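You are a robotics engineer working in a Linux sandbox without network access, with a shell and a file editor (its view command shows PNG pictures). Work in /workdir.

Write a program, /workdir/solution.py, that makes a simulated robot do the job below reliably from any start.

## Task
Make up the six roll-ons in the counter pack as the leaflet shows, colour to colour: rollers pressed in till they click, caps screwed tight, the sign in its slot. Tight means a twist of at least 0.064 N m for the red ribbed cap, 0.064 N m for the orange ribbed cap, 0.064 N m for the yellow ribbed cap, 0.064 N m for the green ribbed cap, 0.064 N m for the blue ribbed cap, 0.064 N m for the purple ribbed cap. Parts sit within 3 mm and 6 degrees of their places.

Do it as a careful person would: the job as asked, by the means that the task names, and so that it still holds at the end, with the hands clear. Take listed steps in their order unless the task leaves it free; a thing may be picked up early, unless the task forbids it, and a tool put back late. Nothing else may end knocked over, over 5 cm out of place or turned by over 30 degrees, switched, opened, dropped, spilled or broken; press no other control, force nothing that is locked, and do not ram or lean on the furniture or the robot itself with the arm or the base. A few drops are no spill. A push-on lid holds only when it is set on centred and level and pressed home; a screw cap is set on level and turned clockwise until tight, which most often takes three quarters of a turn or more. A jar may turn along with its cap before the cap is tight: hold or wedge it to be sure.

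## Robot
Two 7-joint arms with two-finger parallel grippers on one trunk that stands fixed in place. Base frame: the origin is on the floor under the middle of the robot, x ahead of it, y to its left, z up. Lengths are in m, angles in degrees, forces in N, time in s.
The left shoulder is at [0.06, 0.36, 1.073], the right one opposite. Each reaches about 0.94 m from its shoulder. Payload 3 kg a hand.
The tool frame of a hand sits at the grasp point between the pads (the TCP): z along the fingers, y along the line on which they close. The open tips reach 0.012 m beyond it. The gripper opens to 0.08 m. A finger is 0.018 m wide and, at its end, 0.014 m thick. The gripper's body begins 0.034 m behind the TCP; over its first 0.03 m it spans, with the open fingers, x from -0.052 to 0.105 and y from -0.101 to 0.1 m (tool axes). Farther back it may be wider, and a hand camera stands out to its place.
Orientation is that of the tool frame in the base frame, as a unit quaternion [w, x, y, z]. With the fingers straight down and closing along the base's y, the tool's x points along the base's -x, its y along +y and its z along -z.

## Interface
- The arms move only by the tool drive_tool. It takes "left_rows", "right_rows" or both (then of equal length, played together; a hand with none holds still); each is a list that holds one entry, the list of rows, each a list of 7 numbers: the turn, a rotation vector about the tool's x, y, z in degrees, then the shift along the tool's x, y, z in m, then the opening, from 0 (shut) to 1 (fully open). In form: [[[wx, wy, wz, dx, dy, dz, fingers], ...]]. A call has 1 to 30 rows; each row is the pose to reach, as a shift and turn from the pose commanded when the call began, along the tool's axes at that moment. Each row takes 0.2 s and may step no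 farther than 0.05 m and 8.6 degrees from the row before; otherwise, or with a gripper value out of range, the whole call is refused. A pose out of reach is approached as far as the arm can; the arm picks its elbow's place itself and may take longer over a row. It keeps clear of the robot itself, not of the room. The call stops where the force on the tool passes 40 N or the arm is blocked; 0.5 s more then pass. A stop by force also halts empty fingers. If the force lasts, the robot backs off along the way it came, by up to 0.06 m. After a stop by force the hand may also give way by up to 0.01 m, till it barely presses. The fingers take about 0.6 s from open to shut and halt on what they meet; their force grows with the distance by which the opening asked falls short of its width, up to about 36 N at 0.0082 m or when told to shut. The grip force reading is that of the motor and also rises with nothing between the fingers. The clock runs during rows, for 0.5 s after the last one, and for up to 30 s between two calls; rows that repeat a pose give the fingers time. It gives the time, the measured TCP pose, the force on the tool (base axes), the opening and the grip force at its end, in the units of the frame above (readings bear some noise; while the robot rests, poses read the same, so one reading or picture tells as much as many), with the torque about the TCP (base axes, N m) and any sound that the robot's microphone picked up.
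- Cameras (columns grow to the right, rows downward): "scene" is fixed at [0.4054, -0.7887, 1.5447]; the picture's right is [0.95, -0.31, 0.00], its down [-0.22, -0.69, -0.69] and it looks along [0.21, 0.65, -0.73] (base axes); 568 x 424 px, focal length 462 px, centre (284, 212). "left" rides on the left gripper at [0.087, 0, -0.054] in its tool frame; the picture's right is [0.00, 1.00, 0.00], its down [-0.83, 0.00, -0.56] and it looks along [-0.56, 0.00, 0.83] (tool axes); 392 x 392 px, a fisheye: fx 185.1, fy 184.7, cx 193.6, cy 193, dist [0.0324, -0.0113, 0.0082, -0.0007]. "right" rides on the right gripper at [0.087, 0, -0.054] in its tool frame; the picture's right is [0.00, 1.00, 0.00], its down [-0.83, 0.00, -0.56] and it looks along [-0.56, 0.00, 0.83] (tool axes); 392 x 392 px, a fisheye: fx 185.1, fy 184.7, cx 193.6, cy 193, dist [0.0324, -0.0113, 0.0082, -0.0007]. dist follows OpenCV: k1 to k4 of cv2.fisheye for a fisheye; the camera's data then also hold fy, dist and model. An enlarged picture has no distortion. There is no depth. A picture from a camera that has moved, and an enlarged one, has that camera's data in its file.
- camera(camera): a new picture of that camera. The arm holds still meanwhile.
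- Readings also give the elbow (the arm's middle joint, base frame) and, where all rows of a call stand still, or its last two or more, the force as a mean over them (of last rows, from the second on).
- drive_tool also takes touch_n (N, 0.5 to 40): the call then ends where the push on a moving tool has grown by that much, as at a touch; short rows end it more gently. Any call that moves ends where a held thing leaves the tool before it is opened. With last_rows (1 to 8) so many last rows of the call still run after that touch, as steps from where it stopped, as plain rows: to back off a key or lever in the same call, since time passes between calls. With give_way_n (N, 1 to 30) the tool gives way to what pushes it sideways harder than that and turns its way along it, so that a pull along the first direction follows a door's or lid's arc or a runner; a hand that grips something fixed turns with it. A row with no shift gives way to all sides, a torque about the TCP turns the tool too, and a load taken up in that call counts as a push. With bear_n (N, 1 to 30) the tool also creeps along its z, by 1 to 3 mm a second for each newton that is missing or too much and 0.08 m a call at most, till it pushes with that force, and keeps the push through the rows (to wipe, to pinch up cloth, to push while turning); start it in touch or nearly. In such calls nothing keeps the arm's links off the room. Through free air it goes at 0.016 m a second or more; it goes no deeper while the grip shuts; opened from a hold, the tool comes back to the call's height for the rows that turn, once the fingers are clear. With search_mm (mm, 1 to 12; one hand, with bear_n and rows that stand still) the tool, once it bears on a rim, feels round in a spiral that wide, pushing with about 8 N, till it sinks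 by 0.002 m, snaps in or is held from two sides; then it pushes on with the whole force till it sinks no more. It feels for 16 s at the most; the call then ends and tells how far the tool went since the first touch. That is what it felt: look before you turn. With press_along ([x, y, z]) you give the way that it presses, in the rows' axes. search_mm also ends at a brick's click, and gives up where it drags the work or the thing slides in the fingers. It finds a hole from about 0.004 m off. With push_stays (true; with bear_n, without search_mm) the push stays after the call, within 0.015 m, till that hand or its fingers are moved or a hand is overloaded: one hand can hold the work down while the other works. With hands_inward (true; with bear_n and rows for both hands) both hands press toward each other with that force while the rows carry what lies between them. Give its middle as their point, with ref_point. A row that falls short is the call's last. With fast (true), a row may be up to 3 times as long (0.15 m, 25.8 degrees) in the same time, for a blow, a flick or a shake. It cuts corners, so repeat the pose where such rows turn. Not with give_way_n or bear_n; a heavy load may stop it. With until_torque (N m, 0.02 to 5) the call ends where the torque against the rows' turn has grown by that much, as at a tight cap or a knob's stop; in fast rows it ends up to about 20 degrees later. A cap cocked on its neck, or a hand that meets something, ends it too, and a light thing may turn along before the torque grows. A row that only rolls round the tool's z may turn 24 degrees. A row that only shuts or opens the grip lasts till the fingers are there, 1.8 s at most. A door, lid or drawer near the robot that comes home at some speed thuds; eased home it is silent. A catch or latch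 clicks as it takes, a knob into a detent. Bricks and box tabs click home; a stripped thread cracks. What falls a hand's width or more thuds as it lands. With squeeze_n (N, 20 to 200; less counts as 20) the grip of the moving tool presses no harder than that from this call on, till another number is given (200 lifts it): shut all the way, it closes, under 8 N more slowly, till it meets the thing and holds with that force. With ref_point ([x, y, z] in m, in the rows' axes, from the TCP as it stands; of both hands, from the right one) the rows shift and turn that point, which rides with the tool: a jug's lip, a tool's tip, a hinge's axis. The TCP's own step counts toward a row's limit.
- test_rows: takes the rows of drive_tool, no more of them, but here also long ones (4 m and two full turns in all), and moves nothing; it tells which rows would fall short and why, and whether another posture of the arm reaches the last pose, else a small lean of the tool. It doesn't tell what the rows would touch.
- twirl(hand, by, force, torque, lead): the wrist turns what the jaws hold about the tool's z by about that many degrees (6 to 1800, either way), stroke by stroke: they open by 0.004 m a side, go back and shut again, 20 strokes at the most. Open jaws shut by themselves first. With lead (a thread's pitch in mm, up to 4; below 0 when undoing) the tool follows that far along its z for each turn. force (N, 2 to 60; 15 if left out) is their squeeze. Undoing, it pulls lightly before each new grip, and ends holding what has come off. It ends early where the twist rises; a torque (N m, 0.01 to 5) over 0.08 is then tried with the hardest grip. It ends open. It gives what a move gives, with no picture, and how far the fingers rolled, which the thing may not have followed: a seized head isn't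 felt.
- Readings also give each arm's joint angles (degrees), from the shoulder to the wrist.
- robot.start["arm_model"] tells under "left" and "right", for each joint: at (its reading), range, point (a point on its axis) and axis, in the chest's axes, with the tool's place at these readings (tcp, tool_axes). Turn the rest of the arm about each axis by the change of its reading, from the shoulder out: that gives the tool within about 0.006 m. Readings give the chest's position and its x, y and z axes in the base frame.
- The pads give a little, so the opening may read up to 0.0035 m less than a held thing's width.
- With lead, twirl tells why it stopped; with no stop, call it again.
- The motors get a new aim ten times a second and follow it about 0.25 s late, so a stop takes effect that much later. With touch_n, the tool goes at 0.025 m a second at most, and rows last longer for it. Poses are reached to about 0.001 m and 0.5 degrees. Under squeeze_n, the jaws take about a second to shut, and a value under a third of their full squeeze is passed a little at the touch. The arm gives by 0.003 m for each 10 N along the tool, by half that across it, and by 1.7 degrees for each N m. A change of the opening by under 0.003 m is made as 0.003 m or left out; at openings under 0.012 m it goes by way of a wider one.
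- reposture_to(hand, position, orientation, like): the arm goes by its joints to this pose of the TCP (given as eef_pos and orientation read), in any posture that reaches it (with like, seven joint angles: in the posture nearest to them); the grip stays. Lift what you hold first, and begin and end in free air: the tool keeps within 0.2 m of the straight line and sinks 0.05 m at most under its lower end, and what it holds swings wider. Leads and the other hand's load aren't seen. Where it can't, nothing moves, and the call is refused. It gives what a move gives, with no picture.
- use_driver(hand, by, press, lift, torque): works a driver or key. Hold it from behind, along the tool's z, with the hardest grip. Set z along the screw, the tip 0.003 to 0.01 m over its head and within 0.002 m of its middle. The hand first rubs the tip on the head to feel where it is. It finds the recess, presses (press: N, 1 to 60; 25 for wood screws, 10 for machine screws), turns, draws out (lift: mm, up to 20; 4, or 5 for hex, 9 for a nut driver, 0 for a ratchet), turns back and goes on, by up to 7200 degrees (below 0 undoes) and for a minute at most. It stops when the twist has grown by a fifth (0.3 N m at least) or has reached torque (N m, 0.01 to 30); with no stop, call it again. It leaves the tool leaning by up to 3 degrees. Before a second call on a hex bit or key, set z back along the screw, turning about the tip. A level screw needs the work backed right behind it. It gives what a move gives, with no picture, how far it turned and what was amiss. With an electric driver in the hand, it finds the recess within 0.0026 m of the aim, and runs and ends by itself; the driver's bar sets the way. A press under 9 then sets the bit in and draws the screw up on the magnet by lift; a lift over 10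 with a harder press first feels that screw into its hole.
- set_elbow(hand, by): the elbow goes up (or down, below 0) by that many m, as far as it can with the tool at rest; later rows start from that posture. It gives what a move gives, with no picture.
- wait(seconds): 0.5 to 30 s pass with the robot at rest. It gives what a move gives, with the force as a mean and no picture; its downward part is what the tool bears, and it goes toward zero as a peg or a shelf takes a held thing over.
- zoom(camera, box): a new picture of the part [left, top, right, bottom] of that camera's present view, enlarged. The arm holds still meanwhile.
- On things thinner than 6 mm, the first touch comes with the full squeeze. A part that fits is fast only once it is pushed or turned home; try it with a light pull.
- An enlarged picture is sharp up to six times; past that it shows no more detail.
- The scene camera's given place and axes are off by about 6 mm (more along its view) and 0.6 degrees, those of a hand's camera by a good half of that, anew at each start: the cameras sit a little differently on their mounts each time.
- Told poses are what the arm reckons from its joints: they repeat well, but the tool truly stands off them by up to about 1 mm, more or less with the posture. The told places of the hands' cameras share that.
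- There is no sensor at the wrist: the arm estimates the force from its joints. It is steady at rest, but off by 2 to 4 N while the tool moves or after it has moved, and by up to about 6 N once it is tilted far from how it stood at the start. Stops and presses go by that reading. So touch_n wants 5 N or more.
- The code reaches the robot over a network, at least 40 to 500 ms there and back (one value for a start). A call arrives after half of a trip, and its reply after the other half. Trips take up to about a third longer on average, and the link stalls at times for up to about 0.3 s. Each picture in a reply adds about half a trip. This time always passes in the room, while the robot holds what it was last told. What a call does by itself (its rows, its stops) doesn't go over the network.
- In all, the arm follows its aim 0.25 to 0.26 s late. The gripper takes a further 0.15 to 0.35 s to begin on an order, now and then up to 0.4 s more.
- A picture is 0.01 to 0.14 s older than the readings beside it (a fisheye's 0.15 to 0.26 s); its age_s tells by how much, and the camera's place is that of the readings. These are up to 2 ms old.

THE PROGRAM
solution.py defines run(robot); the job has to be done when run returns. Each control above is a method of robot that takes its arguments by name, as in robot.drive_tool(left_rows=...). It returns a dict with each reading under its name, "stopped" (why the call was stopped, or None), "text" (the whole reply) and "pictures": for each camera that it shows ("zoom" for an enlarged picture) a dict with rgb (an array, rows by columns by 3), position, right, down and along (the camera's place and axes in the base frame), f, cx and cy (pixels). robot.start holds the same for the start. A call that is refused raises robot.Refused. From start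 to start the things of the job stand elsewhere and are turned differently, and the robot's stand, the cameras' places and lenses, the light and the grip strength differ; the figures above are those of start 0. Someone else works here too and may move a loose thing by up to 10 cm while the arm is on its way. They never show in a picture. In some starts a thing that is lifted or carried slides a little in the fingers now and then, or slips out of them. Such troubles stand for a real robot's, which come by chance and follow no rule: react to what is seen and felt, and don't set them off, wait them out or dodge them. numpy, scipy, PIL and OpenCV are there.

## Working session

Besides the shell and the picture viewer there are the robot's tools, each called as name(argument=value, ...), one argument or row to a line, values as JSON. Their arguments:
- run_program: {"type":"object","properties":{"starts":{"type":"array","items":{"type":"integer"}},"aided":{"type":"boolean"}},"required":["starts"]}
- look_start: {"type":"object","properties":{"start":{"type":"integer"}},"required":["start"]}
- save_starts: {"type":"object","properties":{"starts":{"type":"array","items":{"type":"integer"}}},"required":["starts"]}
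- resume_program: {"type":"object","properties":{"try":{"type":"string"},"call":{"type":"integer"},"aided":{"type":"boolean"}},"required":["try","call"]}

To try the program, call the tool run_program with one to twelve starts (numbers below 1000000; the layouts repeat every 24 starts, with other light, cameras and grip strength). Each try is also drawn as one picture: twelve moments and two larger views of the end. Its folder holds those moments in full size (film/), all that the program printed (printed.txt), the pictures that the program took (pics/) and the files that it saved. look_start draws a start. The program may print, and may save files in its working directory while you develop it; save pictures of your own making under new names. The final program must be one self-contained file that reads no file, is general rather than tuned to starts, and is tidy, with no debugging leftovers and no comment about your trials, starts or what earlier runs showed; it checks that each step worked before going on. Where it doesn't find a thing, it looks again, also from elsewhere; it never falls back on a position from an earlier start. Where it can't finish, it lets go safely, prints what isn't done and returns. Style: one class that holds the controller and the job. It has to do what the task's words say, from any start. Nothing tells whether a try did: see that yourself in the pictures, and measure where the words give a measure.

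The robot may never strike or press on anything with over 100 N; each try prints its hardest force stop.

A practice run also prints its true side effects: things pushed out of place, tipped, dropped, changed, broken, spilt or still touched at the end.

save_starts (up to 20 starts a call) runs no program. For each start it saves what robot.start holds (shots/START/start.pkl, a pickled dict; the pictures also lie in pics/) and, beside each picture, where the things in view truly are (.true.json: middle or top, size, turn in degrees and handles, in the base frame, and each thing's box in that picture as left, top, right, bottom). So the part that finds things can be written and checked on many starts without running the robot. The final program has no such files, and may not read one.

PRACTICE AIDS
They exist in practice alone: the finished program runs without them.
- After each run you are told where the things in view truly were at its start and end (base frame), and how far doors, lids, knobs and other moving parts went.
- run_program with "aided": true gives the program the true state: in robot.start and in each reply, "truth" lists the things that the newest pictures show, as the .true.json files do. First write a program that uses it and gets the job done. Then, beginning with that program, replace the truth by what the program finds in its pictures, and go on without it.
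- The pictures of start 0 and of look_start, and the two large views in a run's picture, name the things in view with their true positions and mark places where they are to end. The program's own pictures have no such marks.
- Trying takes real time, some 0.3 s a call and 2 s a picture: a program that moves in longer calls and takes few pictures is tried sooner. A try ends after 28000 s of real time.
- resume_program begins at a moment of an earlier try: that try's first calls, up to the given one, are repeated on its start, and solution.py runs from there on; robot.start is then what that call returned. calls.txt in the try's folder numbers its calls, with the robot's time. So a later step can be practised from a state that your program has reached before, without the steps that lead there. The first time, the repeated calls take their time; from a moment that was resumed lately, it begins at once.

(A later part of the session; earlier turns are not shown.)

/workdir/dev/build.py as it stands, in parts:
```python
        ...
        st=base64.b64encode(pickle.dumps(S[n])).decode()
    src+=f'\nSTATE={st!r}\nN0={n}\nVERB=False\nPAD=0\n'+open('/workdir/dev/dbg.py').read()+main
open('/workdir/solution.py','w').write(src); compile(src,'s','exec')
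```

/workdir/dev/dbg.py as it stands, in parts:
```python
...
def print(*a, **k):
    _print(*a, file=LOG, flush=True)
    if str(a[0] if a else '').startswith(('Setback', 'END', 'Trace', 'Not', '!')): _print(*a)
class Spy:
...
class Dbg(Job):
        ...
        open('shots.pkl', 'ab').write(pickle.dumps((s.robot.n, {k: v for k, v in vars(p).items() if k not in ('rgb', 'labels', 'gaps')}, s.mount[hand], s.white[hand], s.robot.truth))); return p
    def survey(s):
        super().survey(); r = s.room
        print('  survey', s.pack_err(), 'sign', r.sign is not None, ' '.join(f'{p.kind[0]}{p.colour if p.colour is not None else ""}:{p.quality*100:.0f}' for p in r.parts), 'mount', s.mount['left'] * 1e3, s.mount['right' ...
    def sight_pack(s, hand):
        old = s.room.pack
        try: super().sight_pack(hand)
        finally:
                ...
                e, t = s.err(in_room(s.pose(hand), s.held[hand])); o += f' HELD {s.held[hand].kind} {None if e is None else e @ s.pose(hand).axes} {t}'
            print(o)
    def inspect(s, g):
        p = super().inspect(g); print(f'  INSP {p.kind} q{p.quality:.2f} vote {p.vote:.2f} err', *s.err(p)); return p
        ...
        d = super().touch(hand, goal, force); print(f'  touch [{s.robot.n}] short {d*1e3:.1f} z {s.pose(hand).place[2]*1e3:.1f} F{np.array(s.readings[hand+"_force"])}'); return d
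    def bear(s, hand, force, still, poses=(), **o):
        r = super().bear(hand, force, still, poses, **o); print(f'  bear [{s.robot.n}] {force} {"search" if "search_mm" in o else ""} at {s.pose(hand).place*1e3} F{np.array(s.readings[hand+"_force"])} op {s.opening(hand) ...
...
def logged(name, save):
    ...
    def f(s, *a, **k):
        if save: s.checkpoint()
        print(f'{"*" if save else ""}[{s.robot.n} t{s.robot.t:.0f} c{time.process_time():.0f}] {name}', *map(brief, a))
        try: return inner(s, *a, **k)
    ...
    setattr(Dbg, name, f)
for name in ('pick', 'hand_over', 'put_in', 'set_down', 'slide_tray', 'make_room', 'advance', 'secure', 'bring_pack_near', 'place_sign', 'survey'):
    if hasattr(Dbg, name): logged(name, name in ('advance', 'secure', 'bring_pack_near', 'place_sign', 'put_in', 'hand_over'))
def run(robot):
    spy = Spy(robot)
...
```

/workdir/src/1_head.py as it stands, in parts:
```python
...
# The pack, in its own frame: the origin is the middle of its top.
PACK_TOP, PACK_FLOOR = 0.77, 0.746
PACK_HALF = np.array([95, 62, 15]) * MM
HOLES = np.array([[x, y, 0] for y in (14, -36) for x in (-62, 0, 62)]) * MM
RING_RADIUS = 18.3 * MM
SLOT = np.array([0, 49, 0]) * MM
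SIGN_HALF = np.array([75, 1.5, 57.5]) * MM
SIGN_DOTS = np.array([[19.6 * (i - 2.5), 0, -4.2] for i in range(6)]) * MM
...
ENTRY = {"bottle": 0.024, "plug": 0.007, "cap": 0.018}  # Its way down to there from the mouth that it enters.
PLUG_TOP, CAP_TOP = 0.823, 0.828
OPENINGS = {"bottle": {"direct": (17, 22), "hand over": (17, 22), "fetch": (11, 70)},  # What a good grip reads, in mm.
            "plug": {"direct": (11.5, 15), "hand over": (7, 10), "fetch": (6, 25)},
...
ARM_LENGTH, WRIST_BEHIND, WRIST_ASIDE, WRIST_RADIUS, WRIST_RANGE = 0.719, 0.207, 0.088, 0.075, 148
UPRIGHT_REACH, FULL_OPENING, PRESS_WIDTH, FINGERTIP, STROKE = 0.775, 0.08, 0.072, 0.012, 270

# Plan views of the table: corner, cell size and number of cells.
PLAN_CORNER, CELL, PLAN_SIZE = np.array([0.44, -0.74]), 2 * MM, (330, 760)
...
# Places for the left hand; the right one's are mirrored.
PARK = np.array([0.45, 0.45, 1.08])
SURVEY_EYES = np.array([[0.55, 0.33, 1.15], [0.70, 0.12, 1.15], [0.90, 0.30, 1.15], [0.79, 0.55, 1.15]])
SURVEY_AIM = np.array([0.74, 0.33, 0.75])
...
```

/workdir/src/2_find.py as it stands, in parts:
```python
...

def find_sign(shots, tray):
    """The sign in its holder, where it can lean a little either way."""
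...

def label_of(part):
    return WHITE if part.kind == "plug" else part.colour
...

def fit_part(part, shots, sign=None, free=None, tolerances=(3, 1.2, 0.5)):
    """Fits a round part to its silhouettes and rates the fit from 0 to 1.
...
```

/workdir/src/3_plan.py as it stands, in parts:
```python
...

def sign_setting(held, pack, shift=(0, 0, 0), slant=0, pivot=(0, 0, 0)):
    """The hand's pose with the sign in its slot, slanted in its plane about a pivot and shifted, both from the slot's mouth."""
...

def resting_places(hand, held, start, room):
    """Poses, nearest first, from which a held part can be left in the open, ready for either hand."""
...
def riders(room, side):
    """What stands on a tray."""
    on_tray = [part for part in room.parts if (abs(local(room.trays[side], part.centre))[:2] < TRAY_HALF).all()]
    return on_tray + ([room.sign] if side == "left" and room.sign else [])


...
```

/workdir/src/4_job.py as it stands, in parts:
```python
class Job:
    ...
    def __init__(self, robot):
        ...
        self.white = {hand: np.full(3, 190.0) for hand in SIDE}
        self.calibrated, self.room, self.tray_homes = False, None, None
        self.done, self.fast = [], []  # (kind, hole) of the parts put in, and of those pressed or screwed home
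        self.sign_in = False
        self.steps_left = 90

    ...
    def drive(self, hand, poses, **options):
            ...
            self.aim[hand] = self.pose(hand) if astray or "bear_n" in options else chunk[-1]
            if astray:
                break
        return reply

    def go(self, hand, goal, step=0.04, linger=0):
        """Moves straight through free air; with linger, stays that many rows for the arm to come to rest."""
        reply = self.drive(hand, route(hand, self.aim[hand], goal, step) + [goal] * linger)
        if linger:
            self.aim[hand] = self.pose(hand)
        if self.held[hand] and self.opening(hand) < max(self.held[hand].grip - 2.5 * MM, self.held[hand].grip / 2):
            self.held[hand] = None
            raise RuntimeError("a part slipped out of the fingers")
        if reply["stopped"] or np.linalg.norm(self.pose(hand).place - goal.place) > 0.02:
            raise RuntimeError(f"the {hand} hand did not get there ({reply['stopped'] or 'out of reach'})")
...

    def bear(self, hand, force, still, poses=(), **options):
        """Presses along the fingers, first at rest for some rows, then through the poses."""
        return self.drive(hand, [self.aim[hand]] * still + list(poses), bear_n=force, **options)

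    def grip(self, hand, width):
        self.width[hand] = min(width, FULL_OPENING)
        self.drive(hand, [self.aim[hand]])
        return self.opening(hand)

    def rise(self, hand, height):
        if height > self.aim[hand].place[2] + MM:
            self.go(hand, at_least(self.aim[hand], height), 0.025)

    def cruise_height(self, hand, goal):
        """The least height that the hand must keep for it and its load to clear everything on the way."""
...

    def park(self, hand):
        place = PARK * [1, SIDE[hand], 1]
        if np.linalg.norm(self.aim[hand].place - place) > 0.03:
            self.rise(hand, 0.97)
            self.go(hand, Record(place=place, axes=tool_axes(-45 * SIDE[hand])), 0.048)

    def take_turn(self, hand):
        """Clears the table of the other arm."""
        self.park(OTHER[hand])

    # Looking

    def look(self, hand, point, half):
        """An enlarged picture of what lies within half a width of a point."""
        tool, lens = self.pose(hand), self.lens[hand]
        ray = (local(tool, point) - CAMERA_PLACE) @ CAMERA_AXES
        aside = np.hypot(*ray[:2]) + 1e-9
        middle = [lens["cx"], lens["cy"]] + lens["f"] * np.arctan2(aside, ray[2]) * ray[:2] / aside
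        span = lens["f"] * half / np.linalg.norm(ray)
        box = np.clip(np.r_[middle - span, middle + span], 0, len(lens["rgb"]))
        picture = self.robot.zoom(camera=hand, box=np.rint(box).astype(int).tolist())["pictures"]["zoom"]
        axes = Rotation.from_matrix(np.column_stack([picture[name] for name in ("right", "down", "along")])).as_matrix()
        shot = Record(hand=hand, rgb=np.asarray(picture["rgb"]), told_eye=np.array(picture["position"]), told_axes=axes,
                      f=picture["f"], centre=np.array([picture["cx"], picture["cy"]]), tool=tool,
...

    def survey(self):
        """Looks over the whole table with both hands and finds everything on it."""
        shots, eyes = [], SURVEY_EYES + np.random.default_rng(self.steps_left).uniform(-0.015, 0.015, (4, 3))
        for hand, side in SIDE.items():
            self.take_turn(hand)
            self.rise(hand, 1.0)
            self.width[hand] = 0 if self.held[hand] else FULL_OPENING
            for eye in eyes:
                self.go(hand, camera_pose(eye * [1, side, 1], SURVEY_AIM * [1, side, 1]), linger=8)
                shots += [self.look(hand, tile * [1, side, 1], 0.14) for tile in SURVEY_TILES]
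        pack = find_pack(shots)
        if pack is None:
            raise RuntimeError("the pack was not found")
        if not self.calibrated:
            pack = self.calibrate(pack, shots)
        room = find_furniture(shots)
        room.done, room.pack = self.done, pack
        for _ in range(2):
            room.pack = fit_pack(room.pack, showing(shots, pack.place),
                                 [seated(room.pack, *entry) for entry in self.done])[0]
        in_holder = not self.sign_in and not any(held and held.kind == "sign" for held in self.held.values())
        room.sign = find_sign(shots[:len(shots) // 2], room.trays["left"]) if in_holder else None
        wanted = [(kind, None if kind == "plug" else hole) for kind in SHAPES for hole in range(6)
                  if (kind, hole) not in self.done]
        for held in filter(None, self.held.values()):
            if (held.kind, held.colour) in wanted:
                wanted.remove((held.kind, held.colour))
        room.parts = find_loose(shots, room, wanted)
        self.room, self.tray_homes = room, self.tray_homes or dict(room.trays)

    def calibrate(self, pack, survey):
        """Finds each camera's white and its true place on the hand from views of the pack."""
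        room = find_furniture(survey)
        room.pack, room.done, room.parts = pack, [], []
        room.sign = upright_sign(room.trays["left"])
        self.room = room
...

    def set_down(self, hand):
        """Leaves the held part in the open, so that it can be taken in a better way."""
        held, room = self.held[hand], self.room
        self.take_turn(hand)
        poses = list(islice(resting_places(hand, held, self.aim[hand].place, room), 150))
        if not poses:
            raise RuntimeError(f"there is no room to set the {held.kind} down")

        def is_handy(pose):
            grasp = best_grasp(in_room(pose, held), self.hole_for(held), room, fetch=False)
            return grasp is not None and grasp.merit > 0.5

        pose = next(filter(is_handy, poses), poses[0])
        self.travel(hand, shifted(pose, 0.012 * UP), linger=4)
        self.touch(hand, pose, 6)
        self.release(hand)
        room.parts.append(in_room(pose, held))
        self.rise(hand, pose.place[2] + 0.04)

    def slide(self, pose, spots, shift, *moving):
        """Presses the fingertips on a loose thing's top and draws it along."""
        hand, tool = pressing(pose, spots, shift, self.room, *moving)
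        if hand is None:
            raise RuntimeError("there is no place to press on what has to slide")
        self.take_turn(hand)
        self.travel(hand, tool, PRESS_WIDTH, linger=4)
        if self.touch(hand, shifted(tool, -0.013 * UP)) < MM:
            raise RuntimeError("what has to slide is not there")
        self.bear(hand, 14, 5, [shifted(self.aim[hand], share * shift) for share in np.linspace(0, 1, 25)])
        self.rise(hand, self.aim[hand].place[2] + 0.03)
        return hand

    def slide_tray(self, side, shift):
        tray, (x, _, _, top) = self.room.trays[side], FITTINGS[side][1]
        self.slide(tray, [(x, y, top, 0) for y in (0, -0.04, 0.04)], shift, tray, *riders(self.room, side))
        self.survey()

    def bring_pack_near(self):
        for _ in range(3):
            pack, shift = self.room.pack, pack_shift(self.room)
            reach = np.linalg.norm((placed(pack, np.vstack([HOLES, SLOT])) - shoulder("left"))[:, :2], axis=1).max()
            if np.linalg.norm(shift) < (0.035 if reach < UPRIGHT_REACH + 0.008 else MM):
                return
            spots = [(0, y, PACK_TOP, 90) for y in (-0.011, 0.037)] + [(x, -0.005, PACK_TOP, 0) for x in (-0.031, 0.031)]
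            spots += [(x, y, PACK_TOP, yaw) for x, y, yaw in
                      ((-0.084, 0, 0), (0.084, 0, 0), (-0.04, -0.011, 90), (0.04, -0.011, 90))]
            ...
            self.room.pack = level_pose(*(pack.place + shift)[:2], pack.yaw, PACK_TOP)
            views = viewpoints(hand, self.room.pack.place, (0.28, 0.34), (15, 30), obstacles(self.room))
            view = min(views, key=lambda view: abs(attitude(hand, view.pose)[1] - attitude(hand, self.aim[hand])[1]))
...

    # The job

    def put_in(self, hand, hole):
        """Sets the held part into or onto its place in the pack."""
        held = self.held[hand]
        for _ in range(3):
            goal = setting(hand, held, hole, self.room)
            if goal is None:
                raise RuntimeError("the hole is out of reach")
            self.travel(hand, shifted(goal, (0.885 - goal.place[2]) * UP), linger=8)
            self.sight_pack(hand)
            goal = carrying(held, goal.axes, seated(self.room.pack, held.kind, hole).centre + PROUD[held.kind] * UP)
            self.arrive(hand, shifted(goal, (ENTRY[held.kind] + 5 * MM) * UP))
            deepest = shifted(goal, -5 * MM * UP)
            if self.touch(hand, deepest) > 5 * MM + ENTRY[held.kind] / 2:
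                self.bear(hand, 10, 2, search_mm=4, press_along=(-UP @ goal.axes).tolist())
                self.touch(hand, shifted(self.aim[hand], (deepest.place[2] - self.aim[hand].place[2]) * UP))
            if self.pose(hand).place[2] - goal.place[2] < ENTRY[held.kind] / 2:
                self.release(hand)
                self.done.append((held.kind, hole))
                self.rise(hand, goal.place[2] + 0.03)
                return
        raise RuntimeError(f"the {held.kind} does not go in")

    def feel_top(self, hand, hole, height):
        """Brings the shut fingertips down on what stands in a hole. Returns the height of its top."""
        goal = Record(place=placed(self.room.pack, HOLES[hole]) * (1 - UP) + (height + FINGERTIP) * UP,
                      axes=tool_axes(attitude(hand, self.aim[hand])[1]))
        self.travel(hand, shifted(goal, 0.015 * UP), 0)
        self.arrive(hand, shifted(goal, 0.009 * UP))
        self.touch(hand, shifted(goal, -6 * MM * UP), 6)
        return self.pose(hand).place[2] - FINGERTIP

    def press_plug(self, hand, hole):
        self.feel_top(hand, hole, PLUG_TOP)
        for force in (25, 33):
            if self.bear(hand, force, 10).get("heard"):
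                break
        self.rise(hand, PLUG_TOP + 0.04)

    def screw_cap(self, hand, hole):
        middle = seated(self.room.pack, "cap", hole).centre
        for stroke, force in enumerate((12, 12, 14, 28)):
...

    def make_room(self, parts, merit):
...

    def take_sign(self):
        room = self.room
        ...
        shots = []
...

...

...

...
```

resume_program(
  try="028_start4",
  call=838,
  aided=true,
)

```text
start 4: the program ran to its end; ended at 3354 s after 481 calls; force stops 0; side effects: none; picture: runs/034_start4/film.png
truly, at the start (base frame, m): counter pack middle [0.79, 0.04, 0.755], turned 71.0 degrees; red slim bottle middle [0.768, 0.399, 0.778], turned 54.0 degrees; orange slim bottle middle [0.64, 0.255, 0.778], turned -142.0 degrees; yellow slim bottle middle [0.807, 0.271, 0.778], turned 71.0 degrees; green slim bottle middle [0.657, 0.553, 0.75], turned -174.0 degrees; blue slim bottle middle [0.62, 0.377, 0.778], turned 84.0 degrees; purple slim bottle middle [0.544, 0.336, 0.772], turned 176.0 degrees; black sign middle [0.813, 0.376, 0.805], turned -88.0 degrees; roller plug middle [0.607, -0.11, 0.753], turned 28.0 degrees; red ribbed cap middle [0.861, -0.142, 0.75], turned -15.0 degrees; roller plug middle [0.731, -0.268, 0.753], turned -2.0 degrees; orange ribbed cap middle [0.651, -0.336, 0.757], turned 52.0 degrees; roller plug middle [0.654, -0.168, 0.753], turned -17.0 degrees; yellow ribbed cap middle [0.762, -0.186, 0.757], turned -67.0 degrees; roller plug middle [0.543, -0.266, 0.747], turned 174.0 degrees; green ribbed cap middle [0.596, -0.163, 0.757], turned -117.0 degrees
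truly, at the end (base frame, m): counter pack middle [0.653, 0.033, 0.755], turned 65.0 degrees; red slim bottle middle [0.615, -0.018, 0.778], turned -140.0 degrees; orange slim bottle middle [0.64, 0.038, 0.778], turned 63.0 degrees; yellow slim bottle middle [0.666, 0.095, 0.778], turned -154.0 degrees; green slim bottle middle [0.66, -0.039, 0.778], turned 54.0 degrees; blue slim bottle middle [0.686, 0.018, 0.778], turned -71.0 degrees; purple slim bottle middle [0.712, 0.074, 0.778], turned 52.0 degrees; black sign middle [0.813, 0.376, 0.805], turned -88.0 degrees; roller plug middle [0.64, 0.038, 0.813], turned 8.0 degrees; red ribbed cap middle [0.861, -0.142, 0.75], turned -15.0 degrees; roller plug middle [0.712, 0.074, 0.813], turned 125.0 degrees; orange ribbed cap middle [0.651, -0.336, 0.757], turned 52.0 degrees; roller plug middle [0.666, 0.095, 0.813], turned 8.0 degrees; yellow ribbed cap middle [0.765, -0.193, 0.757], turned -69.0 degrees; roller plug middle [0.615, -0.018, 0.813], turned 1.0 degrees; green ribbed cap middle [0.66, -0.039, 0.814], turned -170.0 degrees
! 144.0 [{'name': 'green ribbed cap', 'centre': [0.659, -0.038, 0.814], 'size': [0.021, 0.021, 0.028], 'yaw': -137.0, 'tilt': 1, 'foot_top_z': [0.8, 0.829]}]
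! undo 28:258
! up 2:167 4:158 6:152 8:152 10:149 12:146 14:142 16:136 18:135 20:135 22:135 24:136 27:135 30:136
! down 4:136 8:136 10:135 12:136 14:136 16:136 18:136 20:136 24:143 28:158
! up20 20:135 20:135
! down 4:136 8:135 10:135 12:135 14:135 16:136 18:137 20:140 24:146
! up30 30:135 30:136
! decay [35.8  8.7  8.4  7.1] [69.3 61.3 61.7 61.9]
! free 0.12844444444444444
END 1294 calls t 3353.7 cpu 3 done 13 fast 6 sign False
```

```bash
cd /workdir
cat > dev/m3.py <<'E'
def main(job):
    h='left'; held=job.held[h]; r=job.robot
    job.readings.update(r.wait(seconds=1)); job.aim[h]=job.pose(h); top=job.aim[h]
    def tr():
        T=[t for t in r.truth if 'sign' in t['name']][0]; return T
    out=[]
    for x,y,yaw in [(0,0,0),(0,.5,0),(0,-.5,0),(0,1,0),(0,-1,0),(0,1.5,0),(0,-1.5,0),(0,2.2,0),(0,-2.2,0),(.7,0,0),(-.7,0,0),(1.4,0,0),(-1.4,0,0),(2.2,0,0),(-2.2,0,0),(0,0,.4),(0,0,-.4),(0,0,.8),(0,0,-.8),(0,0,1.3),(0,0,-1.3),(0,0,0)]:
        job.go(h,top,linger=8); job.sight_pack(h); pack=job.room.pack
        def S(z):
            p=sign_setting(held,pack,(x*MM,y*MM,z)); return Record(place=p.place,axes=turn('z',yaw)@p.axes)
        job.arrive(h,S(.029)); d=job.touch(h,S(.012)); out.append(f'{x},{y},{yaw}:{d*1e3:.0f}')
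        job.rise(h,S(.035).place[2])
    print('!',*out)
    job.arrive(h,S(.029)); print('! short',job.touch(h,S(-.003)),job.pose(h).place,S(0).place)
    job.bear(h,12,8); print('!',job.pose(h).place); job.look(h,placed(pack,SLOT),.1); print('!',tr())
    job.held[h]=None; job.grip(h,.016); r.wait(seconds=2); job.look(h,placed(pack,SLOT),.1); print('!',tr())
E
python3 dev/build.py dbg dev/m3.py '026*' 117; python3 - <<'E'
import pickle
s=pickle.load(open('/workdir/shots/0/start.pkl','rb'))
for h in ('left','right'): print([ (j['at'],j['range']) for j in (s['arm_model'][h]['joints'] if 'joints' in s['arm_model'][h] else s['arm_model'][h])])
E
```

```text
Traceback (most recent call last):
  File "<stdin>", line 3, in <module>
TypeError: string indices must be integers, not 'str'
```

resume_program(
  try="026_start4",
  call=117,
  aided=true,
)

```text
start 4: the program ran to its end; ended at 573 s after 161 calls; force stops 0; side effects: none; picture: runs/035_start4/film.png
truly, at the start (base frame, m): counter pack middle [0.79, 0.04, 0.755], turned 71.0 degrees; red slim bottle middle [0.768, 0.399, 0.778], turned 54.0 degrees; orange slim bottle middle [0.64, 0.255, 0.778], turned -142.0 degrees; yellow slim bottle middle [0.807, 0.271, 0.778], turned 71.0 degrees; green slim bottle middle [0.657, 0.553, 0.75], turned -174.0 degrees; blue slim bottle middle [0.62, 0.377, 0.778], turned 84.0 degrees; purple slim bottle middle [0.544, 0.336, 0.772], turned 176.0 degrees; black sign middle [0.813, 0.376, 0.805], turned -88.0 degrees; roller plug middle [0.607, -0.11, 0.753], turned 28.0 degrees; red ribbed cap middle [0.861, -0.142, 0.75], turned -15.0 degrees; roller plug middle [0.731, -0.268, 0.753], turned -2.0 degrees; orange ribbed cap middle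 [0.651, -0.336, 0.757], turned 52.0 degrees; roller plug middle [0.654, -0.168, 0.753], turned -17.0 degrees; yellow ribbed cap middle [0.762, -0.186, 0.757], turned -67.0 degrees; roller plug middle [0.543, -0.266, 0.747], turned 174.0 degrees; green ribbed cap middle [0.596, -0.163, 0.757], turned -117.0 degrees
truly, at the end (base frame, m): counter pack middle [0.642, 0.033, 0.755], turned 72.0 degrees; red slim bottle middle [0.768, 0.399, 0.778], turned 54.0 degrees; orange slim bottle middle [0.64, 0.255, 0.778], turned -142.0 degrees; yellow slim bottle middle [0.807, 0.271, 0.778], turned 71.0 degrees; green slim bottle middle [0.657, 0.553, 0.75], turned -174.0 degrees; blue slim bottle middle [0.62, 0.377, 0.778], turned 84.0 degrees; purple slim bottle middle [0.544, 0.336, 0.772], turned 176.0 degrees; black sign middle [0.594, 0.049, 0.807], turned 72.0 degrees; roller plug middle [0.607, -0.11, 0.753], turned 28.0 degrees; red ribbed cap middle [0.861, -0.142, 0.75], turned -15.0 degrees; roller plug middle [0.731, -0.268, 0.753], turned -2.0 degrees; orange ribbed cap middle [0.651, -0.336, 0.757], turned 52.0 degrees; roller plug middle [0.654, -0.168, 0.753], turned -17.0 degrees; yellow ribbed cap middle [0.762, -0.186, 0.757], turned -67.0 degrees; roller plug middle [0.543, -0.266, 0.747], turned 174.0 degrees; green ribbed cap middle [0.596, -0.163, 0.757], turned -117.0 degrees
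! 0,0,0:12 0,0.5,0:1 0,-0.5,0:1 0,1,0:1 0,-1,0:12 0,1.5,0:0 0,-1.5,0:12 0,2.2,0:12 0,-2.2,0:12 0.7,0,0:11 -0.7,0,0:10 1.4,0,0:10 -1.4,0,0:12 2.2,0,0:11 -2.2,0,0:12 0,0,0.4:1 0,0,-0.4:1 0,0,0.8:12 0,0,-0.8:12 0,0,1.3:12 0,0,-1.3:12 0,0,0:0
! short 0.006815565747658611 [0.6 0.  0.9] [0.6 0.  0.8]
! [0.6 0.  0.9]
! {'name': 'black sign', 'centre': [0.596, 0.048, 0.807], 'size': [0.15, 0.003, 0.115], 'yaw': 72.0, 'tilt': 0, 'foot_top_z': [0.75, 0.865]}
! {'name': 'black sign', 'centre': [0.594, 0.049, 0.807], 'size': [0.15, 0.003, 0.115], 'yaw': 72.0, 'tilt': 2, 'foot_top_z': [0.75, 0.865]}
END 278 calls t 572.2 cpu 5 done 0 fast 0 sign False
```

```bash
cd /workdir
python3 - <<'E'
import pickle
s=pickle.load(open('/workdir/shots/0/start.pkl','rb'))
m=s['arm_model']['left']; print(m.keys() if hasattr(m,'keys') else m)
for h in ('left','right'): print(s['arm_model'][h].get('at'), s['arm_model'][h].get('range'))
E
cat dev/off.py; cat dev/t14.py
```

```text
dict_keys(['at', 'range', 'point', 'axis', 'slides', 'tcp', 'tool_axes'])
[18.99, 7.56, 4.96, 111.9, -0.76, 60.58, 24.29] [[-164.0, 164.0], [-99.0, 99.0], [-164.0, 164.0], [6.0, 174.0], [-164.0, 164.0], [-33.0, 179.0], [-209.0, 119.0]]
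[-1.01, -18.2, 1.76, 146.89, 0.68, 51.34, 0.19] [[-164.0, 164.0], [-99.0, 99.0], [-164.0, 164.0], [6.0, 174.0], [-164.0, 164.0], [-33.0, 179.0], [-209.0, 119.0]]
import sys,time,pickle,os
from data import dataset,save,hcat,vcat,ortho
import glob
exec(''.join(open(f).read() for f in sorted(glob.glob('/workdir/src/*.py'))))
np.set_printoptions(precision=2,suppress=True,linewidth=200)
PAL=np.array([[0,0,255],[0,128,255],[0,255,255],[0,200,0],[255,60,0],[200,0,160],[255,255,255],[0,0,0],[110,110,110],[150,190,150],[255,0,255]],np.uint8)
def mk(l):
    p=l['pic']; U,_,V=np.linalg.svd(np.stack([p['right'],p['down'],p['along']],1)); e=np.array(p['position'])
    return Record(hand=l['hand'],tag=l['tag'],rgb=p['rgb'],told_eye=e,told_axes=U@V,f=p['f'],centre=np.array([p['cx'],p['cy']]),scale=p['f']/((l['at']-e)@p['along']),tool=Record(place=l['pose'][0],axes=l['pose'][1]),width=l['opening'])
def get(s):
    L,T,S=dataset(s); P=[mk(l) for l in L]; C=pickle.load(open(f'/workdir/tmp/cal{s}.pkl','rb'))
    for p in P: develop(p,*C[p.hand][:2])
    return P,T,C
def pic(p): return dict(rgb=p.rgb,position=p.eye,right=p.axes[:,0],down=p.axes[:,1],along=p.axes[:,2],f=p.f,cx=p.centre[0],cy=p.centre[1])
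def pmap(f,a):
    from multiprocessing import Pool
    cv2.setNumThreads(1)
    with Pool(2) as p: return p.map(f,a,1)
from off import *
def one(s):
    room=pickle.load(open(f'/workdir/tmp/sc{s}.pkl','rb')); room.done=[]; t0=time.time()
    sh=pack_shift(room); room.pack=level_pose(*(room.pack.place+sh)[:2],room.pack.yaw,PACK_TOP)
    sp=placed(room.pack,np.vstack([HOLES,SLOT]))
    o=f'{s}: sh{sh[:2]} L%.3f R%.3f '%tuple(np.linalg.norm((sp-shoulder(h))[:6+(h=="left"),:2],axis=1).max() for h in SIDE)
    for k in SHAPES:
        o+=' '+k[0]+':'
        while True:
            ps=[p for p in room.parts if p.kind==k]; got=None
            for ways in (('direct','hand over'),('fetch',)):
                for p in ps:
                    g=[g for h in SIDE for g in grasps(h,p,room,ways)[:1]]
                    if g: got=(p,max(g,key=lambda g:g.merit)); break
                if got: break
            if not got: break
            p,g=got; room.parts=[q for q in room.parts if q is not p]
            o+=(g.way[0].upper() if g.hand=='left' else g.way[0])+('' if g.merit>-.5 else '(%.1f)'%g.merit)
        for p in ps: o+=f' NONE{COLOURS[p.colour or 0]}{np.round(p.centre*1e3)}{p.axis}'
    return o+' t%.0f'%(time.time()-t0)
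print('\n'.join(pmap(one,eval(sys.argv[1]))))
```

```bash
cd /workdir; cp -r src tmp/src_old1; python3 - <<'E'
import re
def sub(path, old, new, count=1):
    s=open(path).read(); assert s.count(old)>=1, (path, old[:60]); assert count!=1 or s.count(old)==1, ('many', old[:60])
    open(path,'w').write(s.replace(old,new))
H,F,P,J=[f'src/{n}.py' for n in ('1_head','2_find','3_plan','4_job')]
sub(H,'SLOT = np.array([0, 49, 0]) * MM\n','SLOT, SLOT_DEPTH = np.array([0, 49, 0]) * MM, 0.02\n')
sub(H,'PACK_TOP, PACK_FLOOR = 0.77, 0.746\n','PACK_TOP = 0.77\n')
sub(H,'PLUG_TOP, CAP_TOP = 0.823, 0.828\n','TOP = {"plug": 0.823, "cap": 0.8285}\nSIGN_SLANT = 12\n')
sub(H,'''UPRIGHT_REACH, FULL_OPENING, PRESS_WIDTH, FINGERTIP, STROKE = 0.775, 0.08, 0.072, 0.012, 270
''','''UPRIGHT_REACH, FULL_OPENING, PRESS_WIDTH, FINGERTIP, STROKE = 0.775, 0.08, 0.072, 0.012, 270
GIVE = 0.62 * MM  # How far the commanded pose lies beyond the true one for each newton of a press.
''')
sub(H,'''PARK = np.array([0.45, 0.45, 1.08])
''','''PARK, PARK_JOINTS = np.array([0.45, 0.45, 1.08]), [-13, -20, 0, 140, 0, 55, -58]
''')
# sign finding
s=open(F).read()
a=s.index('def find_sign'); b=s.index('def label_of')
s=s[:a]+'''def slotted_sign(pack):
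    return Record(place=placed(pack, SLOT) + (SIGN_HALF[2] - SLOT_DEPTH) * UP, axes=pack.axes)


def find_sign(shots, upright):
    """The sign near an upright pose in its holder or its slot, where it can lean a little either way."""
    sign, quality = fit_sign(upright, shots, SIGN_PLAY)
    return sign if quality > 0.3 else None


'''+s[b:]
a=s.index('def fit_part')
s=s[:a]+'''def presence(shots, room, kind, hole):
    """How much of the top of a bottle or a cap shows where it belongs in the pack, from 0 to 1."""
    heights = np.array({"bottle": (0.016, 0.021, 0.026), "cap": (0.005, 0.008, 0.011)}[kind])
    points = seated(room.pack, kind, hole).centre + heights[:, None, None] * UP + 4 * MM * circle(5)
    return coverage(shots, hole, points.reshape(-1, 3), room.sign)


'''+s[a:]
open(F,'w').write(s)

s=open(P).read()
a=s.index('def sign_setting'); b=s.index('def resting_places')
s=s[:a]+'''def sign_setting(held, pack, along, across, depth, slant):
    """The hand's pose with the sign's leading corner so deep in the slot.

    The sign is slanted in its plane about the point where its leading side passes the slot's mouth;
    along counts toward that end of the slot.
    """
    tilt = turn("y", held.end * slant)
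    pivot = SLOT + [held.end * (SIGN_HALF[0] + along), across, 0]
    middle = pivot + tilt @ [-held.end * SIGN_HALF[0], 0, SIGN_HALF[2] - depth]
    axes = pack.axes @ tilt @ held.axes.T
    return Record(place=placed(pack, middle) - axes @ held.place, axes=axes)


def sign_grasp(room):
    """The left hand's best hold on the top of the sign, near one end, from which it also reaches the slot."""
    options, points = [], obstacles(room, room.sign)
    for yaw, end, facing in lattice((0, 180), (1, -1), (1, -1)):
        pose = Record(place=placed(room.sign, np.array([0.03 * end, 0, SIGN_HALF[2] - 0.014])),
                      axes=room.sign.axes @ tool_axes(yaw))
        held = Record(kind="sign", colour=None, place=local(pose, room.sign.place), end=end * facing, home=pose,
                      axes=pose.axes.T @ room.sign.axes @ np.diag([facing, facing, 1]))
        stations = [pose] + [sign_setting(held, room.pack, 0, 0, 0, slant) for slant in (0, SIGN_SLANT)]
        merit = min(ease("left", station) for station in stations)
        if merit > 0.15 and clearance("left", pose, 0.016, points) > 4 * MM:
            options.append((merit + facing, held))
    return max(options, key=lambda option: option[0], default=(0, None))[1]


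'''+s[b:]
open(P,'w').write(s)
sub(P,'''    on_tray = [part for part in room.parts if (abs(local(room.trays[side], part.centre))[:2] < TRAY_HALF).all()]
    return on_tray + ([room.sign] if side == "left" and room.sign else [])
''','''    things = [(part, part.centre) for part in room.parts] + ([(room.sign, room.sign.place)] if room.sign else [])
    return [thing for thing, place in things if (abs(local(room.trays[side], place))[:2] < TRAY_HALF).all()]
''')

s=open(J).read()
def cut(s,a,b,new):
    i=s.index(a); j=s.index(b,i); return s[:i]+new+s[j:]
s=s.replace('self.calibrated, self.room, self.tray_homes = False, None, None','self.calibrated, self.room = False, None\n        self.tray_homes = {}  # Where the trays stood that were slid aside.')
s=s.replace('''            if astray:
                break
        return reply
''','''            if astray:
                break
        for side, held in self.held.items():
            if held and self.opening(side) < held.grip / 2:
                self.held[side] = None
                raise RuntimeError(f"the {held.kind} slipped out of the fingers")
        return reply
''')
s=cut(s,'        if self.held[hand] and self.opening(hand) < max(','        if reply["stopped"] or np','')
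s=cut(s,'    def bear(','    def grip(','''    def bear(self, hand, force, still, poses=(), **options):
        """Presses along the fingers, at rest for some rows and then through the poses, and eases off again.

        Returns what was heard.
        """
        reply = self.drive(hand, [self.aim[hand]] * still + list(poses), bear_n=force, **options)
        if not reply["stopped"]:
            fingers = self.aim[hand].axes[:, 2]
            push = min(-fingers @ self.readings[f"{hand}_force"], force)
            self.drive(hand, [shifted(self.aim[hand], -GIVE * max(push, 0) * fingers)] * 5)
            self.aim[hand] = self.pose(hand)
        return reply.get("heard") or ""

''')
s=cut(s,'    def park(','    # Looking','''    def park(self, hand):
        """Takes an empty hand off the table and gives its arm the usual posture."""
        goal = Record(place=PARK * [1, SIDE[hand], 1], axes=tool_axes(-45 * SIDE[hand]))
        if np.linalg.norm(self.aim[hand].place - goal.place) > 0.03:
            self.rise(hand, 0.97)
            self.drive(hand, route(hand, self.aim[hand], goal, 0.048))
        if self.wound_up(hand, 25) or np.linalg.norm(self.aim[hand].place - goal.place) > 0.03:
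            x, y, z, w = Rotation.from_matrix(goal.axes).as_quat()
            self.readings.update(self.robot.reposture_to(hand=hand, position=goal.place.tolist(),
                                                         orientation=[w, x, y, z], like=PARK_JOINTS))
            self.aim[hand] = self.pose(hand)

    def wound_up(self, hand, degrees):
        """Whether the upper arm has turned that far about itself."""
        return abs(self.readings[f"{hand}_joint angles"][2]) > degrees

    def take_turn(self, hand):
        """Clears the table of the other arm."""
        self.park(OTHER[hand])
        if self.wound_up(hand, 70) and not self.held[hand]:
            self.park(hand)

''')
s=cut(s,'    def survey(','    def calibrate(','''    def survey(self):
        """Looks over the whole table with both hands and finds everything on it."""
        shots, eyes = [], SURVEY_EYES + np.random.default_rng(self.steps_left).uniform(-0.015, 0.015, (4, 3))
        for hand, side in SIDE.items():
            self.take_turn(hand)
            self.rise(hand, 1.0)
            self.width[hand] = FULL_OPENING
            for eye in eyes:
                self.go(hand, camera_pose(eye * [1, side, 1], SURVEY_AIM * [1, side, 1]), linger=8)
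                shots += [self.look(hand, tile * [1, side, 1], 0.14) for tile in SURVEY_TILES]
        pack = find_pack(shots)
        if pack is None:
            raise RuntimeError("the pack was not found")
        if not self.calibrated:
            pack = self.calibrate(pack, shots)
        room, near = find_furniture(shots), showing(shots, pack.place)
        room.done, room.pack = self.done, pack
        for _ in range(2):
            room.pack = fit_pack(room.pack, near, [seated(room.pack, *entry) for entry in self.done])[0]
        upright = slotted_sign(room.pack) if self.sign_in else upright_sign(room.trays["left"])
        room.sign = find_sign(showing(shots, upright.place), upright)
        for kind, hole in list(self.done):
            if kind != "plug" and presence(near, room, kind, hole) < 0.45:
                self.forget(kind, hole)
        wanted = [(kind, None if kind == "plug" else hole) for kind in SHAPES for hole in range(6)
                  if (kind, hole) not in self.done]
        room.parts = find_loose(shots, room, wanted)
        self.room = room

    def forget(self, kind, hole):
        """Notes that a part is not in its place, nor anything above it."""
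        for entries in (self.done, self.fast):
            entries[:] = [entry for entry in entries if entry[1] != hole or SEAT[entry[0]] < SEAT[kind]]

''')
s=cut(s,'    def sight_pack(','    def inspect(','''    def sight_pack(self, hand, above):
        """Goes to a pose above the pack and corrects the pack's pose. Returns whether it is much the same."""
        self.travel(hand, above, linger=8)
        held, old = self.held[hand], self.room.pack
        hiding = self.in_pack() + ([in_room(self.pose(hand), held)] if held and held.kind != "sign" else [])
        pack, _, quality = fit_pack(old, [self.look(hand, old.place, 0.11)], hiding)
        if quality[0] < 0.5:
            pack = self.seek_pack(hand)
        self.room.pack = pack
        return np.linalg.norm(ring_rims(pack) - ring_rims(old), axis=-1).max() < 0.012

    def seek_pack(self, hand):
        """Finds the pack from higher up, somewhere near where it was."""
        place, shots = self.room.pack.place, []
        views = viewpoints(hand, place, (0.3, 0.36), (15, 30), obstacles(self.room))
        views = sorted(views, key=lambda view: abs(attitude(hand, view.pose)[1] - attitude(hand, self.aim[hand])[1]))
        for view in views[:8:7]:
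            self.rise(hand, view.pose.place[2])
            self.go(hand, view.pose, linger=8)
            shots.append(self.look(hand, place, 0.18))
        pack = find_pack(shots)
        if pack is not None:
            for _ in range(2):
                pack, _, quality = fit_pack(pack, shots, [seated(pack, *entry) for entry in self.done])
            if quality.max() > 0.5:
                return pack
        raise RuntimeError("the pack is not where it was")

    def hover(self, hand, pose_for):
        """Stops above the pack until it is seen where it is expected. Returns the pose for the work there."""
        for _ in range(3):
            pose = pose_for()
            if pose is None or ease(hand, pose) < 0.05:
                raise RuntimeError("the pack is out of reach")
            if self.sight_pack(hand, at_least(shifted(pose, 0.05 * UP), 0.885)):
                return pose
        raise RuntimeError("the pack keeps moving")

''')
s=cut(s,'    def set_down(','    def slide(','''    def set_down(self, hand):
        """Leaves the held part in the open, so that it can be taken in a better way."""
        held, room = self.held[hand], self.room
        self.take_turn(hand)
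        poses = list(islice(resting_places(hand, held, self.aim[hand].place, room), 150))
        if not poses:
            raise RuntimeError(f"there is no room to set the {held.kind} down")

        def is_handy(pose):
            grasp = best_grasp(in_room(pose, held), self.hole_for(held), room, fetch=False)
            return grasp is not None and grasp.merit > 0.5

        pose = next(filter(is_handy, poses), poses[0])
        self.travel(hand, shifted(pose, 0.012 * UP), linger=4)
        self.touch(hand, pose, 6)
        self.release(hand)
        room.parts.append(in_room(pose, held))
        self.rise(hand, pose.place[2] + 0.04)

    def put_sign_back(self):
        home = self.held["left"].home
        self.travel("left", at_least(home, 0.9))
        self.arrive("left", shifted(home, -0.025 * home.axes[:, 2]))
        self.touch("left", home)
        self.release("left", 6 * MM)
        self.rise("left", home.place[2] + 0.04)

    def free_hands(self):
        """Sets down what the hands hold and parks them."""
        for hand in sorted(SIDE, key=lambda hand: self.held[hand] is None):
            self.go(hand, self.aim[hand], linger=4)
            if self.held[hand]:
                self.put_sign_back() if self.held[hand].kind == "sign" else self.set_down(hand)
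            self.park(hand)

''')
s=cut(s,'    def slide_tray(','    def bring_pack_near(','''    def slide_tray(self, side, shift):
        tray, (x, _, _, top) = self.room.trays[side], FITTINGS[side][1]
        self.tray_homes.setdefault(side, tray.place)
        self.slide(tray, [(x, y, top, 0) for y in (0, -0.04, 0.04)], shift, tray, *riders(self.room, side))
        self.survey()

    def return_trays(self):
        for side, home in self.tray_homes.items():
            for _ in range(3):
                if np.linalg.norm(home - self.room.trays[side].place) > 0.02:
                    self.slide_tray(side, home - self.room.trays[side].place)

''')
s=cut(s,'            views = viewpoints(hand, self.room.pack.place, (0.28','    # The job','''            self.room.pack = self.seek_pack(hand)

''')
s=cut(s,'    def put_in(','    def make_room(','''    def put_in(self, hand, hole):
        """Sets the held part into or onto its place in the pack."""
        held, spare = self.held[hand], 8 * MM
        for _ in range(3):
            axes = self.hover(hand, lambda: setting(hand, held, hole, self.room)).axes
            goal = carrying(held, axes, seated(self.room.pack, held.kind, hole).centre + PROUD[held.kind] * UP)
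            self.arrive(hand, shifted(goal, (ENTRY[held.kind] + 5 * MM) * UP))
            deepest = shifted(goal, -spare * UP)
            if self.touch(hand, deepest) > spare + ENTRY[held.kind] / 2:
                self.bear(hand, 10, 2, search_mm=4, press_along=(-UP @ axes).tolist())
                self.touch(hand, shifted(self.aim[hand], (deepest.place[2] - self.aim[hand].place[2]) * UP))
            if 2 * MM - spare < self.pose(hand).place[2] - goal.place[2] < ENTRY[held.kind] / 2:
                self.release(hand)
                self.done.append((held.kind, hole))
                self.rise(hand, goal.place[2] + 0.03)
                return
        raise RuntimeError(f"the {held.kind} does not go in")

    def over_hole(self, hand, hole, height):
        """The upright pose of the hand over a hole, at the yaw that it has."""
        return Record(place=placed(self.room.pack, HOLES[hole]) * (1 - UP) + height * UP,
                      axes=tool_axes(attitude(hand, self.aim[hand])[1]))

    def feel_top(self, hand, kind, hole):
        """Brings the shut fingertips down on a plug or a cap. Returns how far it stands proud of its seat."""
        goal = self.over_hole(hand, hole, TOP[kind] + FINGERTIP)
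        self.arrive(hand, shifted(goal, 0.015 * UP))
        self.grip(hand, 0)
        self.touch(hand, shifted(goal, -6 * MM * UP), 6)
        proud = self.pose(hand).place[2] - goal.place[2]
        if proud < -3 * MM:
            self.forget(kind, hole)
            raise RuntimeError(f"the {kind} is gone from the {COLOURS[hole]} bottle")
        return proud

    def press_plug(self, hand, hole):
        """Presses a plug in till it clicks, or is felt to be home already."""
        self.feel_top(hand, "plug", hole)
        for force in (25, 30):
            if "snap" in self.bear(hand, force, 10):
                return
        if self.feel_top(hand, "plug", hole) > 0.8 * MM:
            raise RuntimeError(f"the plug does not click into the {COLOURS[hole]} bottle")

    def twist_cap(self, hand, hole, force, proud):
        """One stroke on a cap. The press keeps the bottle from turning along, up to a twist that grows with it."""
        start = self.over_hole(hand, hole, SEAT["cap"] + 8 * MM + proud)
        start.axes = tool_axes(easy_yaw(hand, start) + STROKE / 2)
        self.width[hand] = 0.031
        self.go(hand, Record(place=self.aim[hand].place, axes=start.axes))
        self.arrive(hand, start, 0.01)
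        self.close_on(hand, Record(kind="cap", colour=hole), *OPENINGS["cap"]["direct"])
        self.held[hand], start = None, self.aim[hand]
        try:
            self.bear(hand, force, 7, [Record(place=start.place, axes=start.axes @ turn("z", angle))
                                       for angle in np.linspace(0, STROKE, 23)])
        finally:
            self.release(hand, 5 * MM)

    def screw_cap(self, hand, hole):
        """Runs a cap down, and gives it a hard last stroke once it is felt to be on its seat."""
        for proud in (6 * MM, 4 * MM, 2 * MM):
            self.twist_cap(hand, hole, 12, proud)
        for _ in range(4):
            self.rise(hand, TOP["cap"] + FINGERTIP + 0.015)
            proud = self.feel_top(hand, "cap", hole)
            self.rise(hand, TOP["cap"] + FINGERTIP + 0.015)
            self.twist_cap(hand, hole, 30 if proud < 1.2 * MM else 15, max(proud, 0))
            if proud < 1.2 * MM:
                return
        raise RuntimeError(f"the {COLOURS[hole]} cap does not run down")

    def secure(self, kind, hole):
        spot = placed(self.room.pack, HOLES[hole])
        hands = [hand for hand in SIDE if np.linalg.norm((spot - shoulder(hand))[:2]) < UPRIGHT_REACH + 0.008]
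        hand = min(hands or ["left"], key=lambda hand: np.linalg.norm(self.aim[hand].place - spot))
        self.take_turn(hand)
        self.hover(hand, lambda: self.over_hole(hand, hole, TOP[kind]))
        (self.press_plug if kind == "plug" else self.screw_cap)(hand, hole)
        self.fast.append((kind, hole))
        self.rise(hand, TOP[kind] + 0.04)

''')
s=s[:s.index('    def take_sign(')]+'''    def take_sign(self):
        if self.room.sign is None:
            raise RuntimeError("the sign was not found")
        if sign_grasp(self.room) is None:
            for shift in tray_shifts(self.room, "left"):
                if sign_grasp(after_slide(self.room, "left", shift)):
                    self.slide_tray("left", shift)
                    return
        room, shots = self.room, []
        self.take_turn("left")
        along, facing = room.sign.axes.T[:2]
        views = [view for view in viewpoints("left", room.sign.place, (0.3,), (45, 60), obstacles(room))
                 if abs(view.back @ facing) > 0.5]
        for view in max(permutations(views, 2), key=lambda pair: (pair[0].back - pair[1].back) @ along, default=[]):
            self.travel("left", view.pose, FULL_OPENING, linger=8)
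            shots.append(self.look("left", room.sign.place, 0.1))
        room.sign, quality = fit_sign(room.sign, shots, SIGN_PLAY)
        held = sign_grasp(room)
        if quality < 0.5 or held is None:
            raise RuntimeError("the sign is not where it can be taken")
        back = -held.home.axes[:, 2]
        self.travel("left", shifted(held.home, 0.04 * back), 0.016)
        self.arrive("left", shifted(held.home, 0.035 * back))
        if self.touch("left", held.home) > 4 * MM:
            raise RuntimeError("the fingers met the sign's edge")
        self.close_on("left", held, 0.7, 5)
        self.go("left", shifted(held.home, 0.03 * back), 5 * MM)
        room.sign = None

    def slot_sign(self):
        """Feels for the slot with one corner, draws that to the slot's end, levels the sign and lowers it."""
        held = self.held["left"]

        def pose(along, across, depth, slant):
            return sign_setting(held, self.room.pack, along * MM, across * MM, depth * MM, slant)

        def enters(across, overlap):
            self.arrive("left", pose(-5, across, -5, SIGN_SLANT))
            if self.touch("left", pose(-5, across, 9, SIGN_SLANT), 5) > 4 * MM:
                return False
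            self.go("left", pose(overlap, across, 9, SIGN_SLANT), 2 * MM)
            for slant in (8, 5, 2.5, 0):
                self.touch("left", pose(overlap, across, 9, slant))
            return self.touch("left", pose(overlap - 0.5, across, 24, 0)) < 7 * MM

        for overlap in (2, 4):
            for across in (0, 0.7, -0.7, 1.4, -1.4):
                self.hover("left", lambda: pose(0, 0, -20, 0))
                if enters(across, overlap):
                    self.release("left", 6 * MM)
                    self.sign_in, self.room.sign = True, slotted_sign(self.room.pack)
                    self.rise("left", 0.92)
                    return
        raise RuntimeError("the sign does not go in")

    def advance_job(self):
        """Does the next step. Returns False if there is none."""
        loose = [entry for entry in self.done if entry[0] != "bottle" and entry not in self.fast]
        missing = [kind for kind in SHAPES for hole in range(6) if (kind, hole) not in self.done]
        if self.sign_in:
            return False
        if self.held["left"]:
            self.slot_sign()
        else:
            self.bring_pack_near()
            self.secure(*loose[0]) if loose else self.advance(missing[0]) if missing else self.take_sign()
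        return True

    def undone(self):
        finished = [entry for entry in self.done if entry[0] == "bottle"] + self.fast
        parts = [f"{COLOURS[hole]} {kind}" for kind in SHAPES for hole in range(6) if (kind, hole) not in finished]
        return parts + ["sign"] * (not self.sign_in or self.room.sign is None)

    def run(self):
        while self.steps_left > 0:
            try:
                self.free_hands()
                self.survey()
                while self.steps_left > 0 and self.advance_job():
                    self.steps_left -= 1
                if self.sign_in:
                    self.survey()
                    self.return_trays()
                break
            except (RuntimeError, self.robot.Refused) as setback:
                print(f"Setback: {setback}.")
                self.steps_left -= 4
        for _ in range(3):
            try:
                self.free_hands()
                break
            except (RuntimeError, self.robot.Refused) as setback:
                print(f"Setback: {setback}.")
        print(f"Not done: {', '.join(self.undone())}." if self.undone() else "Done.")


def run(robot):
    Job(robot).run()
'''
s=s.replace('self.steps_left = 90','self.steps_left = 120')
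open(J,'w').write(s)

D='dev/dbg.py'
sub(D,'''    def sight_pack(s, hand):
        old = s.room.pack
        try: super().sight_pack(hand)''','''    def sight_pack(s, hand, above):
        old = s.room.pack
        try: return super().sight_pack(hand, above)''')
sub(D,"            print(o)\n","""                if e is not None and np.linalg.norm(e) > 3: o = '!' + o
            if s.held[hand] and s.held[hand].kind == 'sign':
                T = [t for t in s.robot.truth if 'sign' in t['name']]
                if T: o += f" HELD sign {(T[0]['centre'] - placed(s.pose(hand), s.held[hand].place)) @ s.pose(hand).axes * 1e3} tilt {T[0]['tilt']}"
            print(o)
""")
sub(D,"'bring_pack_near', 'place_sign', 'survey'):","'slide', 'take_sign', 'slot_sign', 'survey', 'seek_pack', 'free_hands'):")
sub(D,"('advance', 'secure', 'bring_pack_near', 'place_sign', 'put_in', 'hand_over'))","('advance', 'secure', 'take_sign', 'slot_sign', 'put_in', 'hand_over', 'free_hands', 'slide_tray'))")
sub(D,"('Setback', 'END', 'Trace', 'Not', '!')","('Setback', 'END', 'Trace', 'Not', 'Done', '!')")
sub(D,"""c{time.process_time():.0f}] {name}'""","""c{time.process_time():.0f} q{s.readings["left_joint angles"][2]:.0f},{s.readings["right_joint angles"][2]:.0f}] {name}'""")
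sub(D,"def run(robot):","""_presence = presence
def presence(shots, room, kind, hole):
    v = _presence(shots, room, kind, hole); print(f'  presence {kind}{hole} {v:.2f}'); return v
def run(robot):""")
E
grep -n "PACK_FLOOR\|PLUG_TOP\|CAP_TOP" src/*.py; cat > dev/m2.py <<'E'
def main(job):
    job.readings.update(job.robot.wait(seconds=0.5))
    if not isinstance(job.tray_homes,dict) or any(isinstance(v,Record) for v in job.tray_homes.values()): job.tray_homes={}
    try:
        while job.advance_job(): job.steps_left-=1
        job.survey(); job.return_trays(); job.free_hands(); print('! undone',job.undone())
    except RuntimeError as e: print('Setback',e); job.run()
E
python3 dev/build.py dbg dev/m2.py '028*' 813
```

```text
(no output)
```

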